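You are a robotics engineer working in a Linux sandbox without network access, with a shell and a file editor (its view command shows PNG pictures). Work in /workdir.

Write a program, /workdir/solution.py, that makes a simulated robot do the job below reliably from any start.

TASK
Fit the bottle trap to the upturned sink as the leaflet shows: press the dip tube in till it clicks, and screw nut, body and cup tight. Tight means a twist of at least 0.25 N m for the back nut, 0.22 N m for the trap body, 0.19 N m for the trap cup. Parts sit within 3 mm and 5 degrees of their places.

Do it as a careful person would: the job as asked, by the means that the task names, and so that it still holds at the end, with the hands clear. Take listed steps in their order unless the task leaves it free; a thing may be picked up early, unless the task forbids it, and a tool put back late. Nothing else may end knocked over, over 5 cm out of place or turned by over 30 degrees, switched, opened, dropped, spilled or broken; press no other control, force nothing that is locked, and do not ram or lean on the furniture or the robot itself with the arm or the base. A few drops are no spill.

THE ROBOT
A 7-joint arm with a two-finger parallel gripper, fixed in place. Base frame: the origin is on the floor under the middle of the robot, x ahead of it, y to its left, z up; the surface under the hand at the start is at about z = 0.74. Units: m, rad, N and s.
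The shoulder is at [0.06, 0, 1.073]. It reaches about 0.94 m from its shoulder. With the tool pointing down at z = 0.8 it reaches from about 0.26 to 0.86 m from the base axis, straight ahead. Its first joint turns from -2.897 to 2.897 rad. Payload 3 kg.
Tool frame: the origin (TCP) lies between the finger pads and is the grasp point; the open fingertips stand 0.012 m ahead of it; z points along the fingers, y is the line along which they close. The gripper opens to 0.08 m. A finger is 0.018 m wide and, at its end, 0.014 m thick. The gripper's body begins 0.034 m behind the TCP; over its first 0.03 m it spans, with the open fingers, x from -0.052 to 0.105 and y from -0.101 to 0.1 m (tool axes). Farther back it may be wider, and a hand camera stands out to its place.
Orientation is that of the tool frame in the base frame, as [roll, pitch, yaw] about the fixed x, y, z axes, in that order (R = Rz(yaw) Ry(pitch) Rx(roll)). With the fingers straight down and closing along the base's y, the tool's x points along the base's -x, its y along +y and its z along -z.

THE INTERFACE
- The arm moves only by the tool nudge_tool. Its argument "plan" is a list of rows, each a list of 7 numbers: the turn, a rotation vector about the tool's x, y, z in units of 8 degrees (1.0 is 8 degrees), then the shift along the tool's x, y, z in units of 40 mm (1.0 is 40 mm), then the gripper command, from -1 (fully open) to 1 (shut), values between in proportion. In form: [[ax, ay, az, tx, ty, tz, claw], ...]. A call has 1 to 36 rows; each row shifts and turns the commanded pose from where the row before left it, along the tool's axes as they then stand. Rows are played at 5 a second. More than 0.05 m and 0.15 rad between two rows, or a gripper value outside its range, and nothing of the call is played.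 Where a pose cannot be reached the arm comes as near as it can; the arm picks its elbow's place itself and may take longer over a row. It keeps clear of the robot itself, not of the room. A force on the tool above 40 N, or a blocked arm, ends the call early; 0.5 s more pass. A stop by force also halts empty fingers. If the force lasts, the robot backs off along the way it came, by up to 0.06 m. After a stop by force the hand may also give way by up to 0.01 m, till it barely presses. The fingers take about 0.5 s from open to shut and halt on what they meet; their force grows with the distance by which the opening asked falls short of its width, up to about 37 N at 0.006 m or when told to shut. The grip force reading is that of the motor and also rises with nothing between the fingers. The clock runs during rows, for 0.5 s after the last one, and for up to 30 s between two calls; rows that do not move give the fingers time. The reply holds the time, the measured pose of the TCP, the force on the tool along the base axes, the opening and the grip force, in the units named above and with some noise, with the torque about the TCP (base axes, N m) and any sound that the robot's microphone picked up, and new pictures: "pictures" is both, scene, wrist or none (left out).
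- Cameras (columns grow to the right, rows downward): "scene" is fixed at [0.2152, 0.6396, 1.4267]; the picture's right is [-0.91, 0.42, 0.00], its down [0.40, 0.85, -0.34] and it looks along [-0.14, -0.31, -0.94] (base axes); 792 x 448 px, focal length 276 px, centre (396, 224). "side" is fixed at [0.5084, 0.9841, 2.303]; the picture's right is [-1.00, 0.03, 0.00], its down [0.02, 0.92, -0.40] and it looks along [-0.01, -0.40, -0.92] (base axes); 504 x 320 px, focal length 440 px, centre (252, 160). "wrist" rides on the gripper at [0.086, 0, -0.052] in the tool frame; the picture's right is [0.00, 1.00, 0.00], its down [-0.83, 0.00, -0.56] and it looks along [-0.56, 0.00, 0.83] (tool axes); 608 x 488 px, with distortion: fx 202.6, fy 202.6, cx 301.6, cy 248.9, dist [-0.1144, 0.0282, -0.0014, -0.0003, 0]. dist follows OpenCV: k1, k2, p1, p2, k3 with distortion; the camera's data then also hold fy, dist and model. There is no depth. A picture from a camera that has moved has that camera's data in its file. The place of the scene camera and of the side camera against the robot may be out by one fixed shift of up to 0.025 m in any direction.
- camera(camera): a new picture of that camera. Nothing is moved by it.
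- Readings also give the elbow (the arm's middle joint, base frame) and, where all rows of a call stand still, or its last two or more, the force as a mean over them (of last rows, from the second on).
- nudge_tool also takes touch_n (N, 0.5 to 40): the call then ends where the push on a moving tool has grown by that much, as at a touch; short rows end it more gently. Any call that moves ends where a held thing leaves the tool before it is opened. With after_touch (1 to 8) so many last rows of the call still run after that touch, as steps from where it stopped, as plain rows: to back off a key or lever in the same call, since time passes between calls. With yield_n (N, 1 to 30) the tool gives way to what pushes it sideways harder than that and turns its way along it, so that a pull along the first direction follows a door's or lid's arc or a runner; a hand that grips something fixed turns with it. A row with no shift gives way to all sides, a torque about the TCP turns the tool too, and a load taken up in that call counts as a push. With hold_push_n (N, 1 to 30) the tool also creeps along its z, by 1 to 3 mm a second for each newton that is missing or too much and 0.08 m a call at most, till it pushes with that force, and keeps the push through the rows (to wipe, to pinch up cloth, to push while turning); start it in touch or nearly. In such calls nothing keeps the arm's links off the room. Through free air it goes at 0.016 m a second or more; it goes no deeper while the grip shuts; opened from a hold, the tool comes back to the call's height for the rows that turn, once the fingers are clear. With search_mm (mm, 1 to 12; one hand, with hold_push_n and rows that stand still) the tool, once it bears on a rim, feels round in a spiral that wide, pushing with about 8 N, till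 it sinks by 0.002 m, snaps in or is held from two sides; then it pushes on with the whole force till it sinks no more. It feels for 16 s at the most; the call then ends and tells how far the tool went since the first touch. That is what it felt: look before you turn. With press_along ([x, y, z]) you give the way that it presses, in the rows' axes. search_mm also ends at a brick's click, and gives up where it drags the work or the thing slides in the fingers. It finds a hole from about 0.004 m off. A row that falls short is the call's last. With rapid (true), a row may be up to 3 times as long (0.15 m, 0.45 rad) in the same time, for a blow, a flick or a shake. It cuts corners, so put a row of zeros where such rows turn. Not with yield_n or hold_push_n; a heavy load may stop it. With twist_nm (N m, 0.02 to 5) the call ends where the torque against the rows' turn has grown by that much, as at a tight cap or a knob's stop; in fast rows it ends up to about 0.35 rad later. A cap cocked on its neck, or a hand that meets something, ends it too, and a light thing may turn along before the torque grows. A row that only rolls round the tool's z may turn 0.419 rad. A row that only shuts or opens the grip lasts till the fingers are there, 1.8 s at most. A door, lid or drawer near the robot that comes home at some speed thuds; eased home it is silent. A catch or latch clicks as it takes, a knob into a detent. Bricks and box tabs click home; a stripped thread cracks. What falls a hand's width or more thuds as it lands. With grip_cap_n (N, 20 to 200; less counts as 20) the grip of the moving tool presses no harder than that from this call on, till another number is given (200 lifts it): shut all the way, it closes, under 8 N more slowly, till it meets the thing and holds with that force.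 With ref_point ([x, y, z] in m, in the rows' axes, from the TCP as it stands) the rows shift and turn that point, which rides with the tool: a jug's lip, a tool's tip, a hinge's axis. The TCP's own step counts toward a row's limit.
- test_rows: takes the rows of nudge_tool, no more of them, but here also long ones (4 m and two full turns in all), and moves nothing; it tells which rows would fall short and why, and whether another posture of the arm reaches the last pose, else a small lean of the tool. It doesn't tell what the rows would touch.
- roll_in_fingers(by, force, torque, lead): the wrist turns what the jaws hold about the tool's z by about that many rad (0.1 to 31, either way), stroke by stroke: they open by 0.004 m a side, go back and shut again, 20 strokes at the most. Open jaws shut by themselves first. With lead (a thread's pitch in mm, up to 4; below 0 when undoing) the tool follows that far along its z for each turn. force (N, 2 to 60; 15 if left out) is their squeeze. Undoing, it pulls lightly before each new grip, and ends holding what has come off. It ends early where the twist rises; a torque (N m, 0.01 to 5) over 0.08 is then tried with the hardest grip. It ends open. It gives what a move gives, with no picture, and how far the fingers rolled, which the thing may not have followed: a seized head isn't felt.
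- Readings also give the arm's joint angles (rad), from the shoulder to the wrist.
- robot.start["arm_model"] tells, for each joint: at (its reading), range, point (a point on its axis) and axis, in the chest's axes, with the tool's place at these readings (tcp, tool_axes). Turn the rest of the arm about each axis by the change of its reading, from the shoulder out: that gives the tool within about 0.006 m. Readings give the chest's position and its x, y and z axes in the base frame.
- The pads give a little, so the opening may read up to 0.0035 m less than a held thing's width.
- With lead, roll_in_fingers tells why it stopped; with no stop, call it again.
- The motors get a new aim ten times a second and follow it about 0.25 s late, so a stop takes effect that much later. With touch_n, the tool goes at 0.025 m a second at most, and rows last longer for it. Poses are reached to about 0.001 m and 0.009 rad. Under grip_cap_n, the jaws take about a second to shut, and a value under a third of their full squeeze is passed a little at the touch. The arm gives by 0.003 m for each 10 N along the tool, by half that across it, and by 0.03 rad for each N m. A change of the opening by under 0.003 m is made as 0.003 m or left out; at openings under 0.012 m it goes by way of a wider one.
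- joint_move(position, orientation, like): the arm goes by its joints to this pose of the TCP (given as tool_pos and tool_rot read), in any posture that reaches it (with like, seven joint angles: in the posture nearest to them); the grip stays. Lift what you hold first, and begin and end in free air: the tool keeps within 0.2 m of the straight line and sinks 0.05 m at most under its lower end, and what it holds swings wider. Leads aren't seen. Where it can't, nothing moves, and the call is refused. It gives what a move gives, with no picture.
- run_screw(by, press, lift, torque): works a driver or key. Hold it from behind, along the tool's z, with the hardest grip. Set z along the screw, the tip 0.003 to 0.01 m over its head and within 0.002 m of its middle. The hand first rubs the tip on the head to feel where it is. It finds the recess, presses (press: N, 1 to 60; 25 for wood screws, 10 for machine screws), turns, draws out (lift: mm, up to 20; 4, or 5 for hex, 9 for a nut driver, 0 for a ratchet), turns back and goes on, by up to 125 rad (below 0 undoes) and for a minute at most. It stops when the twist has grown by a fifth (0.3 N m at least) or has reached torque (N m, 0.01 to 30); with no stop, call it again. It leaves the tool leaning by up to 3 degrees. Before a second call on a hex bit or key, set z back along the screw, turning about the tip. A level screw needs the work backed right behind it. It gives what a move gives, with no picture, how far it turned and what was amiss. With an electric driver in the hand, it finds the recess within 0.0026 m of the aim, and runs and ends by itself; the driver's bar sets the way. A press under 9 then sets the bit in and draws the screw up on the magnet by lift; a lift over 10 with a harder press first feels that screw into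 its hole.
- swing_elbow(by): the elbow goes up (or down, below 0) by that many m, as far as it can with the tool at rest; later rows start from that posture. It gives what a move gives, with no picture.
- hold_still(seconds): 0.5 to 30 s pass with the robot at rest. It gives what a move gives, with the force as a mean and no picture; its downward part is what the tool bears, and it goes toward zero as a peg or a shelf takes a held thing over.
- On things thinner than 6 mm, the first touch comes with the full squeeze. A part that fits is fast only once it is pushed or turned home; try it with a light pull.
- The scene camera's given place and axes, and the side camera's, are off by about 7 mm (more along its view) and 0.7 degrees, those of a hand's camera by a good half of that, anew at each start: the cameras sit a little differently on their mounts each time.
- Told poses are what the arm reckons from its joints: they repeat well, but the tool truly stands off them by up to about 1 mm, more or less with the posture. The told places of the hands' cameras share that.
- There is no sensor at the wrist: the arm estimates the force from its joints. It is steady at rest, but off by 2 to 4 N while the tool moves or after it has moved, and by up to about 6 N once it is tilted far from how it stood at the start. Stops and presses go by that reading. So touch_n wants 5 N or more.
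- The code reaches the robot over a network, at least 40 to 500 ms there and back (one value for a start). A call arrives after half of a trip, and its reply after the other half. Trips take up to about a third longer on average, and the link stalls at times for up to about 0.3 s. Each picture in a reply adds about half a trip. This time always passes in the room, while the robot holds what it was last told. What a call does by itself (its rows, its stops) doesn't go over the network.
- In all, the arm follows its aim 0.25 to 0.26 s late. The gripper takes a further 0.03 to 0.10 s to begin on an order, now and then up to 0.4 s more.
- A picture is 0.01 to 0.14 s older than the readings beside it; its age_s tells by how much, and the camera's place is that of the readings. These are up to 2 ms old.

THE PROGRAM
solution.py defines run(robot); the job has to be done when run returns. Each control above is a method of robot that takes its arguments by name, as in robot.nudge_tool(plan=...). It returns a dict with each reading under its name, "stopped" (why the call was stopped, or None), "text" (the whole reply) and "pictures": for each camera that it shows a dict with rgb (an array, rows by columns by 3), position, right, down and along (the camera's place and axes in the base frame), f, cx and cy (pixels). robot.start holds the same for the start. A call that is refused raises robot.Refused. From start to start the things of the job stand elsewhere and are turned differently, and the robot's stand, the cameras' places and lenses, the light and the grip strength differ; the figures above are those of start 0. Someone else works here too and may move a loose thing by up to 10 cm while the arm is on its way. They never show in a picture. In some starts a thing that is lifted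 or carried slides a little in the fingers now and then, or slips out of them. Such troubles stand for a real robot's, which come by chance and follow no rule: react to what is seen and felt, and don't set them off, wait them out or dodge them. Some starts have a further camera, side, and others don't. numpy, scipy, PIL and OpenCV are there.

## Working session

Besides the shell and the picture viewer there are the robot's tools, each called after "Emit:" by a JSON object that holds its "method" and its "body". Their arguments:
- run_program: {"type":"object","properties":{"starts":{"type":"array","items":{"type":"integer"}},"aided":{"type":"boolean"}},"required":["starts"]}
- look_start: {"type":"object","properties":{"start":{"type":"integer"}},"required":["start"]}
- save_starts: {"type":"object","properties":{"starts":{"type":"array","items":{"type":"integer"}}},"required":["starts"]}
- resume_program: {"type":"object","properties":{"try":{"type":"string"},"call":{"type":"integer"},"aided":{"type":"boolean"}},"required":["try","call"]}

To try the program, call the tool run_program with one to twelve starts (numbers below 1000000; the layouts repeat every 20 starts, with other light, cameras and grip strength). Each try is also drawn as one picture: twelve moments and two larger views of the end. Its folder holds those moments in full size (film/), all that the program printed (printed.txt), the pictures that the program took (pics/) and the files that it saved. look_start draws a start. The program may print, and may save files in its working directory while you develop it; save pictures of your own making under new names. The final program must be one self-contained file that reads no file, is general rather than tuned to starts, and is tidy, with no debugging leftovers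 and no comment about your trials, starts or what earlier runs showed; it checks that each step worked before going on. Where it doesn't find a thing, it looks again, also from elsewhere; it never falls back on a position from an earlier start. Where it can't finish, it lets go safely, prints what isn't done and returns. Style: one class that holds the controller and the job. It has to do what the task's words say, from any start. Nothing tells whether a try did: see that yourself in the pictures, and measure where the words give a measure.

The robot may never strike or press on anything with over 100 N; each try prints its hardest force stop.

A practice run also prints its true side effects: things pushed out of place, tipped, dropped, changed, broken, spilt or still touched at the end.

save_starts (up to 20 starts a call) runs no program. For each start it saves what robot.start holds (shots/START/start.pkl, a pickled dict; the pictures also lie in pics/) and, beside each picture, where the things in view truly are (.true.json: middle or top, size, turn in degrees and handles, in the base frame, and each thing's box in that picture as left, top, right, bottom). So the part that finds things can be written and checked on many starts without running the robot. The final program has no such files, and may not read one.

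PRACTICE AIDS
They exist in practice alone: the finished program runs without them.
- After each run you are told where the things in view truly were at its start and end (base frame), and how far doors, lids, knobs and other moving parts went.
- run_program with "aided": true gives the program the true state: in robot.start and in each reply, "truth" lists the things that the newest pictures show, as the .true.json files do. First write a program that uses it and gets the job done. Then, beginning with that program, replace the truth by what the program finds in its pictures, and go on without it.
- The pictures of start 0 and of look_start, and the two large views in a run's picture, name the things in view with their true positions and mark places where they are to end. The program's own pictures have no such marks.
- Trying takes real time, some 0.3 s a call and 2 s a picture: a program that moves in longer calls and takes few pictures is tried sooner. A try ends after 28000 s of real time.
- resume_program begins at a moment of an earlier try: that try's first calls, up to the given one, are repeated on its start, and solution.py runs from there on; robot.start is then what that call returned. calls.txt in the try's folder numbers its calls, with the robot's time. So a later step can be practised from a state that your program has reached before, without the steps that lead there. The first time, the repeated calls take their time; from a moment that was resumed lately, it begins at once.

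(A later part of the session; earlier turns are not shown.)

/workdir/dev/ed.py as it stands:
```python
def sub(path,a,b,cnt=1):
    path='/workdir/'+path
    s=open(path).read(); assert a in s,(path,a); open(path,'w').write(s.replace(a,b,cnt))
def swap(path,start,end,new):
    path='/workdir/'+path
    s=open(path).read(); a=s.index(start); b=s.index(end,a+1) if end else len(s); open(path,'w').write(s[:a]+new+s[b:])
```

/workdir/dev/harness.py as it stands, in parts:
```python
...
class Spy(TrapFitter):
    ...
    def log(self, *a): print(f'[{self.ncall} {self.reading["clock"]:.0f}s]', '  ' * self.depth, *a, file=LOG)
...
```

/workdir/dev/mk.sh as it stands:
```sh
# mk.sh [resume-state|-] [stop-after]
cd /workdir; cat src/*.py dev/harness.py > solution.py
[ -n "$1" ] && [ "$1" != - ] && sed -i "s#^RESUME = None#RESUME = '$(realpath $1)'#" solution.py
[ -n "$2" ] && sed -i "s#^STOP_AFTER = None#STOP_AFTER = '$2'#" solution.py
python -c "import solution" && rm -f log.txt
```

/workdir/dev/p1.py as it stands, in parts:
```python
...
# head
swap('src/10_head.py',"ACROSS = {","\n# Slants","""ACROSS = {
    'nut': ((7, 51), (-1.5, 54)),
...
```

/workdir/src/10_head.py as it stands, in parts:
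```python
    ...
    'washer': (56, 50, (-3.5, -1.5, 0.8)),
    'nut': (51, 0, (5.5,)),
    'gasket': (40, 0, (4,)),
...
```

```bash
cd /workdir; grep -v '\] *\. ' runs/041_start2/log.txt | grep -v -e track_stack -e 'check_load view = None' -e regrip | cut -c1-200 | sed -n 40,200p
```

```text
[54 102s]  > install washer
[54 102s]    > fetch washer
[54 102s]      > locate washer
[54 102s]        > confirm_loose washer [ 79.4 714.  761.5]
[58 110s]          < match washer = [0.959,[ 80.2 713.  760.1]]  (1s)
[58 110s]        < confirm_loose = True washer at [ 80.2 713.  761.7] tilt 0.0 err [ 0.2  0.  -0.3] true tilt 0 (6s)
[58 110s]      < locate = None  (6s)
[58 110s]      < plan_grasp washer = plan(cost 0.6 slant 0 h 8 op 72 skew 0)  (1s)
[58 110s]      > pick washer plan(cost 0.6 slant 0 h 8 op 72 skew 0)
[66 125s]      < pick = None  (12s)
[66 125s]    < fetch = None  (19s)
[66 125s]    > set_on washer
[66 125s]      > hover washer
[71 133s]      < hover = arr  (13s)
[74 144s]      < lower 98.000 = 97.388  (10s)
[77 148s]    < set_on = None  (28s)
[77 148s]    > inspect washer
[77 148s]      > seen_on_stack washer
[82 155s]      < seen_on_stack = True washer at [371.7 441.4 835.3] tilt 0.0 err [ 0.7 -0.6  0.3] true tilt 0 sink at [371.7 441.9 807. ] tilt 0.0 err [ 0.7 -0.1 -0. ] true tilt 0 (6s)
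[82 155s]    < inspect = True  (6s)
[82 155s]  < install = None  (54s)
[82 155s]  > install nut
[82 155s]    > fetch nut
[82 155s]      > locate nut
[82 155s]        > confirm_loose nut [245.3 612.  759. ]
[86 164s]          < match nut = [0.784,[244.9 611.5 752.4]]  (2s)
[86 164s]        < confirm_loose = True nut at [244.9 611.4 759. ] tilt 0.0 err [-0.1  0.4 -0. ] true tilt 0 (8s)
[86 164s]      < locate = None  (8s)
[86 164s]      < plan_grasp nut = plan(cost 0.1 slant 0 h 18 op 67 skew 0)  (0s)
[86 164s]      > pick nut plan(cost 0.1 slant 0 h 18 op 67 skew 0)
[93 179s]      < pick = RAISED RuntimeError('stopped in row 6: the held thing left the tool; the commanded pose is now the measured one')  (8s)
[93 179s]    < fetch = RAISED RuntimeError('stopped in row 6: the held thing left the tool; the commanded pose is now the measured one')  (16s)
[93 179s]    > let_go
[95 181s]    < let_go = None  (1s)
[95 181s]    > fetch nut
[95 181s]      > locate nut
[95 181s]        > confirm_loose nut [244.3 611.3 759.1]
[99 187s]          < match nut = [0.770,[249.3 605.7 750. ]]  (2s)
[99 187s]        < confirm_loose = True nut at [250.7 603.7 756.7] tilt 20.8 err [ 0.7 -0.3 -0.3] true tilt 21 (6s)
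[99 187s]      < locate = None  (6s)
[99 187s]      < plan_grasp nut = plan(cost 0.5 slant 0 h 18 op 67 skew 0)  (0s)
[99 187s]      > pick nut plan(cost 0.5 slant 0 h 18 op 67 skew 0)
[108 204s]      < pick = None  (13s)
[108 204s]    < fetch = None  (20s)
[108 204s]    > set_on nut
[108 204s]      > hover nut
[109 206s]      < hover = RAISED RuntimeError('stopped in row 4: the held thing left the tool; the commanded pose is now the measured one')  (2s)
[109 206s]    < set_on = RAISED RuntimeError('stopped in row 4: the held thing left the tool; the commanded pose is now the measured one')  (2s)
[109 206s]    > let_go
[111 209s]    < let_go = None  (2s)
[111 209s]    > fetch nut
[111 209s]      > locate nut
[111 209s]        > confirm_loose nut [249.  603.9 756. ]
[115 215s]          < match nut = [0.759,[241.2 589.6 748. ]]  (2s)
[115 215s]        < confirm_loose = True nut at [242.4 588.  754.9] tilt 16.8 err [ 0.4 -0.  -0.1] true tilt 17 (7s)
[115 215s]      < locate = None  (7s)
[115 215s]      < plan_grasp nut = plan(cost 0.5 slant 0 h 18 op 67 skew 0)  (0s)
[115 215s]      > pick nut plan(cost 0.5 slant 0 h 18 op 67 skew 0)
[124 233s]      < pick = None  (13s)
[124 233s]    < fetch = None  (20s)
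[124 233s]    > set_on nut
[124 233s]      > hover nut
[130 246s]      < hover = arr  (15s)
[132 255s]      < lower 103.000 = 106.427  (6s)
[132 255s]    < set_on = None  (23s)
[132 255s]    > screw nut
[171 366s]      > tighten nut
[184 385s]      < tighten = True  (38s)
[186 388s]    < screw = True  (188s)
[186 388s]    > inspect nut
[186 388s]      > seen_on_stack nut
[191 395s]      < seen_on_stack = True nut at [371.5 442.1 843.8] tilt 0.1 err [ 0.5  0.1 -0.2] true tilt 0 sink at [371.4 442.  807. ] tilt 0.0 err [ 0.4  0.  -0. ] true tilt 0 (10s)
[191 395s]    < inspect = True  (10s)
[191 395s]  < install = None  (281s)
[191 395s]  > install gasket
[191 395s]    > fetch gasket
[191 395s]      > locate gasket
[191 395s]        > confirm_loose gasket [204.6 707.3 757.3]
[195 406s]          < match gasket = [0.956,[205.1 706.8 751.9]]  (1s)
[195 406s]        < confirm_loose = True gasket at [205.1 706.6 757.5] tilt 0.0 err [ 0.1 -0.4  0.5] true tilt 0 (8s)
[195 406s]      < locate = None  (8s)
[195 406s]      < plan_grasp gasket = plan(cost 1.0 slant 0 h 16 op 56 skew 0)  (1s)
[195 406s]      > pick gasket plan(cost 1.0 slant 0 h 16 op 56 skew 0)
[203 422s]      < pick = None  (14s)
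[203 422s]    < fetch = None  (24s)
[203 422s]    > set_on gasket
[203 422s]      > hover gasket
[207 428s]      < hover = arr  (10s)
[209 431s]      < lower 132.000 = 132.616  (2s)
[212 434s]    < set_on = None  (18s)
[212 434s]    > inspect gasket
[212 434s]      > seen_on_stack gasket
[216 441s]      < seen_on_stack = True gasket at [370.9 441.3 874.2] tilt 0.0 err [-0.1  0.3  0.2] true tilt 2 sink at [371.5 441.7 807. ] tilt 0.0 err [ 0.5 -0.3 -0. ] true tilt 0 (6s)
[216 441s]    < inspect = True  (6s)
[216 441s]    > press gasket
[216 441s]      > stand_over 149.734 0.024 0.871
[221 448s]      < stand_over = None  (5s)
[229 464s]    < press = True  (52s)
[229 464s]    > inspect gasket
[229 464s]      > seen_on_stack gasket
[233 471s]      < seen_on_stack = True gasket at [371.5 441.8 872.7] tilt 0.5 err [ 0.5 -0.2  0.7] true tilt 0 sink at [371.6 441.9 807. ] tilt 0.0 err [ 0.6 -0.1 -0. ] true tilt 0 (6s)
[233 471s]    < inspect = True  (6s)
[233 471s]  < install = None  (106s)
[233 471s]  > install body
[233 471s]    > fetch body
[233 471s]      > locate body
[233 471s]        > confirm_loose body [516.2 330.1 773.4]
[237 480s]          < match body = [0.634,[551.8 300.2 790.5]]  (2s)
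[237 480s]        < confirm_loose = True body at [516.9 330.9 773.6] tilt 106.7 err [-0.1 -0.1  1.6] true tilt 107 (9s)
[237 480s]      < locate = None  (9s)
[237 480s]      < plan_grasp body = None  (0s)
[237 480s]      < plan_grasp body = None  (0s)
[237 480s]      < plan_grasp body = plan(cost 0.4 slant 90 h 10 op 71 skew 0)  (0s)
[237 480s]      > pick body plan(cost 0.4 slant 90 h 10 op 71 skew 0)
[246 498s]      < pick = None  (14s)
[246 498s]      > put_down
[246 498s]        < plan_rest = [[632.1 130.  782.7],0]  (0s)
[256 514s]      < put_down = None  (19s)
[256 514s]      > locate body
[256 514s]        > confirm_loose body [599.1 109.4 781.5]
[261 522s]          < match body = [0.653,[643.7 124.5 779.2]]  (2s)
[261 522s]        < confirm_loose = True body at [598.7 103.2 778.5] tilt 89.1 err [0.7 0.2 1.5] true tilt 89 (9s)
[261 522s]      < locate = None  (9s)
[261 522s]      < plan_grasp body = None  (0s)
[261 522s]      < plan_grasp body = plan(cost 0.9 slant 58 h 99 op 62 skew 0)  (1s)
[261 522s]      > pick body plan(cost 0.9 slant 58 h 99 op 62 skew 0)
[270 542s]      < pick = None  (15s)
[270 542s]      > put_down
[270 542s]        < plan_rest = [[611.9 108.9 851.5],0]  (0s)
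[280 559s]      < put_down = None  (22s)
[280 559s]      > locate body
[280 559s]        > confirm_loose body [598.7 109.6 801.4]
[286 569s]          < match body = [0.648,[613.3 110.7 752.2]]  (2s)
[286 569s]        < confirm_loose = True body at [599.8 111.1 800. ] tilt 0.0 err [ 0.8  0.1 -0. ] true tilt 0 (10s)
[286 569s]      < locate = None  (10s)
[286 569s]      < plan_grasp body = plan(cost 0.1 slant 0 h 98 op 62 skew 0)  (0s)
[286 569s]      > pick body plan(cost 0.1 slant 0 h 98 op 62 skew 0)
[294 585s]      < pick = None  (14s)
[294 585s]    < fetch = None  (113s)
[294 585s]    > set_on body
[294 585s]      > hover body
[299 593s]      < hover = arr  (13s)
[301 599s]      < lower 127.000 = 130.182  (7s)
[301 599s]    < set_on = None  (21s)
[301 599s]    > screw body
[334 698s]      > tighten body
[345 714s]      < tighten = True  (48s)
[347 717s]    < screw = True  (272s)
[347 717s]    > inspect body
[347 717s]      > seen_on_stack body
[351 723s]      < seen_on_stack = True body at [374.6 429.  909.1] tilt 0.0 err [0.6 0.  0.1] true tilt 0 sink at [371.8 442.2 807. ] tilt 0.0 err [ 0.8  0.2 -0. ] true tilt 0 (8s)
[351 723s]    < inspect = True  (8s)
[351 723s]  < install = None  (414s)
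[351 723s]  > install tube
[351 723s]    > fetch tube
[351 723s]      > locate tube
[351 723s]        > confirm_loose tube [540.2 234.9 767.3]
[355 733s]          < match tube = [0.471,[524.1 280.6 763.7]]  (1s)
[355 733s]        < confirm_loose = True tube at [542.  234.9 764.9] tilt 90.0 err [ 0.  -0.1  0.9] true tilt 90 (7s)
[355 733s]      < locate = None  (7s)
[355 733s]      < plan_grasp tube = plan(cost 0.8 slant 63 h 91 op 42 skew 0)  (0s)
```

```bash
cd /workdir; python - <<'E'
import sys; sys.path.insert(0,'dev')
from ed import *
sub('src/10_head.py', "'nut': (51, 0, (5.5,)),", "'nut': (51, 0, (6.5,)),")
E
sh dev/mk.sh; grep -v '\] *\. ' runs/041_start2/log.txt | grep -v -e track_stack -e 'check_load view = None' -e regrip | cut -c1-200 | sed -n 200,260p
cat > dev/sum.sh <<'E'
# sum.sh run-folders : only the unusual lines
for r in "$@"; do echo "=== $r"; grep -E 'RAISED|REFUSED|leant|blocked|force on|Traceback|chamfer view|inspect = False|locate_sink|> comb|> put_down|< tighten|< install|resists|confirm_loose = False|< press|< lower|heard|thud|crack' $r/log.txt | cut -c1-190; done
E
```

```text
[355 733s]      < plan_grasp tube = plan(cost 0.8 slant 63 h 91 op 42 skew 0)  (0s)
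[355 733s]      < plan_grasp tube = plan(cost 0.8 slant 63 h 91 op 42 skew 0)  (0s)
[355 733s]      > pick tube plan(cost 0.8 slant 63 h 91 op 42 skew 0)
[364 747s]      < pick = None  (12s)
[364 747s]      > measure_chamfer
[366 752s]        < chamfer view = 0.023  (0s)
[366 752s]      < measure_chamfer = 0.023  (8s)
[366 752s]      > put_down
[366 752s]        < plan_rest = [[615.8 280.9 770.2],0]  (0s)
[375 770s]      < put_down = None  (21s)
[375 770s]      > locate tube
[375 770s]        > confirm_loose tube [580.4 304.1 765.4]
[380 777s]          < match tube = [0.635,[539.4 329.5 764.3]]  (1s)
[380 777s]        < confirm_loose = True tube at [580.8 303.3 764.8] tilt 90.0 err [-0.2  0.3  0.8] true tilt 90 (6s)
[380 777s]      < locate = None  (6s)
[380 777s]      < plan_grasp tube = plan(cost 0.8 slant 63 h 91 op 42 skew 0)  (0s)
[380 777s]      > pick tube plan(cost 0.8 slant 63 h 91 op 42 skew 0)
[389 792s]      < pick = None  (12s)
[389 792s]    < fetch = None  (67s)
[389 792s]    > set_on tube
[389 792s]      > hover tube
[395 803s]      < hover = arr  (16s)
[398 820s]      < lower 149.000 = 149.062  (24s)
[401 823s]    < set_on = None  (47s)
[401 823s]    > press tube
[401 823s]      > stand_over 257.261 0.012 0.872
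[407 833s]      < stand_over = None  (5s)
[415 850s]    < press = True  (37s)
[415 850s]    > inspect tube
[415 850s]      > seen_on_stack tube
[419 857s]      < seen_on_stack = True tube at [371.  441.8 935.6] tilt 1.2 err [ 0.  -0.2 -0.4] true tilt 0 sink at [371.7 442.4 807. ] tilt 0.0 err [ 0.7  0.4 -0. ] true tilt 0 (5s)
[419 857s]    < inspect = True  (5s)
[419 857s]  < install = None  (156s)
[419 857s]  > install cup
[419 857s]    > fetch cup
[419 857s]      > locate cup
[419 857s]        > confirm_loose cup [727.2 204.6 779.3]
[423 864s]          < match cup = [0.757,[728.6 203.8 752.5]]  (1s)
[423 864s]        < confirm_loose = True cup at [728.1 203.9 778.5] tilt 0.0 err [ 0.1 -0.1  0.5] true tilt 0 (6s)
[423 864s]      < locate = None  (6s)
[423 864s]      < plan_grasp cup = plan(cost 0.1 slant 0 h 37 op 71 skew 0)  (0s)
[423 864s]      > pick cup plan(cost 0.1 slant 0 h 37 op 71 skew 0)
[432 879s]      < pick = None  (11s)
[432 879s]    < fetch = None  (17s)
[432 879s]    > set_on cup
[432 879s]      > hover cup
[438 892s]      < hover = arr  (16s)
[440 896s]      < lower 209.500 = 216.778  (3s)
[443 900s]      < lower 209.500 = 216.678  (3s)
[446 903s]      < lower 209.500 = 216.678  (3s)
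[449 907s]      < lower 209.500 = 216.778  (3s)
[452 911s]      < lower 209.500 = 216.778  (3s)
[455 915s]      < lower 209.500 = 211.879  (4s)
[455 915s]    < set_on = None  (48s)
[455 915s]    > screw cup
[482 990s]      > tighten cup
[489 1000s]      < tighten = True  (24s)
[491 1003s]    < screw = True  (165s)
[491 1003s]    > inspect cup
[491 1003s]      > seen_on_stack cup
[496 1010s]      < seen_on_stack = True cup at [372.  442.5 969.8] tilt 0.4 err [-0.  -0.5  0.8] true tilt 0 sink at [372.3 442.4 807. ] tilt 0.0 err [ 0.3 -0.6 -0. ] true tilt 0 (6s)
```

Emit:
{"method": "run_program", "body": {"starts": [21,23,25,26], "aided": true}}

```text
start 21: the program ran to its end; ended at 897 s after 432 calls; force stops 0; side effects: none; picture: runs/042_start21/film.png
truly, at the start (base frame, m): upturned steel sink middle [0.382, 0.369, 0.807], turned 142.0 degrees; rubber seal middle [0.246, 0.601, 0.762], turned -46.0 degrees; plastic washer middle [0.17, 0.681, 0.762], turned -46.0 degrees; stepped gasket middle [0.12, 0.592, 0.757], turned -108.0 degrees; back nut middle [0.168, 0.794, 0.756], turned 81.0 degrees; trap body middle [0.844, 0.218, 0.771], turned 3.0 degrees; dip tube middle [0.575, 0.177, 0.765], turned 63.0 degrees; trap cup middle [0.695, 0.176, 0.778], turned 64.0 degrees; parts board middle [0.197, 0.631, 0.75], turned -46.0 degrees; leaflet middle [0.622, 0.621, 0.873], turned -43.0 degrees
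truly, at the end (base frame, m): upturned steel sink middle [0.383, 0.37, 0.807], turned 145.0 degrees; rubber seal middle [0.383, 0.37, 0.83], turned -124.0 degrees; plastic washer middle [0.382, 0.37, 0.835], turned -23.0 degrees; back nut middle [0.383, 0.37, 0.844], turned 134.0 degrees; trap body middle [0.376, 0.359, 0.909], turned -120.0 degrees; trap cup middle [0.383, 0.37, 0.969], turned -53.0 degrees
seal: fitted
washer: fitted
nut: fitted
gasket: fitted
body: the body is not seen in the hand
body: fitted
tube: fitted
cup: fitted
calls 432 pics 86 clock 897.4 real 1090

start 23: the program ran to its end; ended at 948 s after 453 calls; force stops 0; side effects: none; picture: runs/042_start23/film.png
truly, at the start (base frame, m): upturned steel sink middle [0.513, 0.371, 0.807], turned -41.0 degrees; rubber seal middle [0.326, 0.552, 0.762], turned -51.0 degrees; plastic washer middle [0.257, 0.638, 0.762], turned -51.0 degrees; stepped gasket middle [0.189, 0.577, 0.757], turned -38.0 degrees; back nut middle [0.312, 0.438, 0.757], turned 35.0 degrees; trap body middle [0.936, 0.147, 0.77], turned -64.0 degrees; dip tube middle [0.647, 0.189, 0.765], turned -42.0 degrees; trap cup middle [0.821, 0.216, 0.778], turned -11.0 degrees; parts board middle [0.733, 0.164, 0.761], turned -45.0 degrees
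truly, at the end (base frame, m): upturned steel sink middle [0.514, 0.372, 0.807], turned -41.0 degrees; rubber seal middle [0.514, 0.372, 0.83], turned -133.0 degrees; back nut middle [0.514, 0.372, 0.844], turned -102.0 degrees; trap body middle [0.503, 0.363, 0.909], turned -140.0 degrees; trap cup middle [0.514, 0.372, 0.969], turned 168.0 degrees
seal: fitted
washer: fitted
nut: fitted
gasket: fitted
body: fitted
tube: the tube is not where it was
tube: fitted
cup: fitted
calls 453 pics 83 clock 948.3 real 1167

start 25: the program ran to its end; ended at 1006 s after 455 calls; force stops 0; side effects: none; picture: runs/042_start25/film.png
truly, at the start (base frame, m): upturned steel sink middle [0.455, 0.368, 0.807], turned 126.0 degrees; rubber seal middle [0.288, 0.592, 0.762], turned -44.0 degrees; plastic washer middle [0.209, 0.669, 0.762], turned -44.0 degrees; stepped gasket middle [0.162, 0.593, 0.757], turned -137.0 degrees; back nut middle [0.228, 0.788, 0.759], turned -104.0 degrees; trap body middle [0.644, 0.18, 0.777], turned 86.0 degrees; dip tube middle [0.696, 0.302, 0.765], turned -40.0 degrees; trap cup middle [0.77, 0.211, 0.778], turned -175.0 degrees
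truly, at the end (base frame, m): upturned steel sink middle [0.457, 0.369, 0.807], turned 126.0 degrees; rubber seal middle [0.456, 0.369, 0.83], turned -125.0 degrees; back nut middle [0.457, 0.369, 0.844], turned 16.0 degrees; trap body middle [0.455, 0.355, 0.909], turned -100.0 degrees; dip tube middle [0.457, 0.369, 0.936], turned -12.0 degrees; trap cup middle [0.457, 0.369, 0.969], turned 45.0 degrees
seal: fitted
washer: fitted
nut: fitted
gasket: the gasket is not where it was
gasket: fitted
body: fitted
tube: fitted
cup: fitted
calls 455 pics 93 clock 1005.6 real 1176

start 26: the program ran to its end; ended at 1446 s after 844 calls; force stops 0; side effects: none; picture: runs/042_start26/film.png
truly, at the start (base frame, m): upturned steel sink middle [0.495, 0.426, 0.807], turned 37.0 degrees; rubber seal middle [0.325, 0.63, 0.762], turned -48.0 degrees; plastic washer middle [0.251, 0.712, 0.762], turned -48.0 degrees; stepped gasket middle [0.168, 0.699, 0.757], turned 120.0 degrees; back nut middle [0.221, 0.783, 0.759], turned 131.0 degrees; trap body middle [0.648, 0.167, 0.777], turned -5.0 degrees; dip tube middle [0.885, 0.264, 0.765], turned 37.0 degrees; trap cup middle [0.774, 0.134, 0.778], turned 129.0 degrees; parts board middle [0.277, 0.661, 0.75], turned -48.0 degrees
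truly, at the end (base frame, m): upturned steel sink middle [0.495, 0.426, 0.807], turned 37.0 degrees; rubber seal middle [0.495, 0.425, 0.83], turned -130.0 degrees; back nut middle [0.495, 0.426, 0.844], turned -167.0 degrees; trap body middle [0.488, 0.414, 0.909], turned -120.0 degrees; trap cup middle [0.495, 0.426, 0.969], turned 8.0 degrees
seal: fitted
washer: fitted
nut: fitted
gasket: fitted
body: stopped in row 4: the held thing left the tool; the commanded pose is now the measured one
body: fitted
tube: the tube does not find its way
tube: the tube does not find its way
tube: the tube does not find its way
tube: stopped in row 9: the held thing left the tool; the commanded pose is now the measured one
tube: fitted
cup: fitted
calls 844 pics 114 clock 1446.2 real 1742
```

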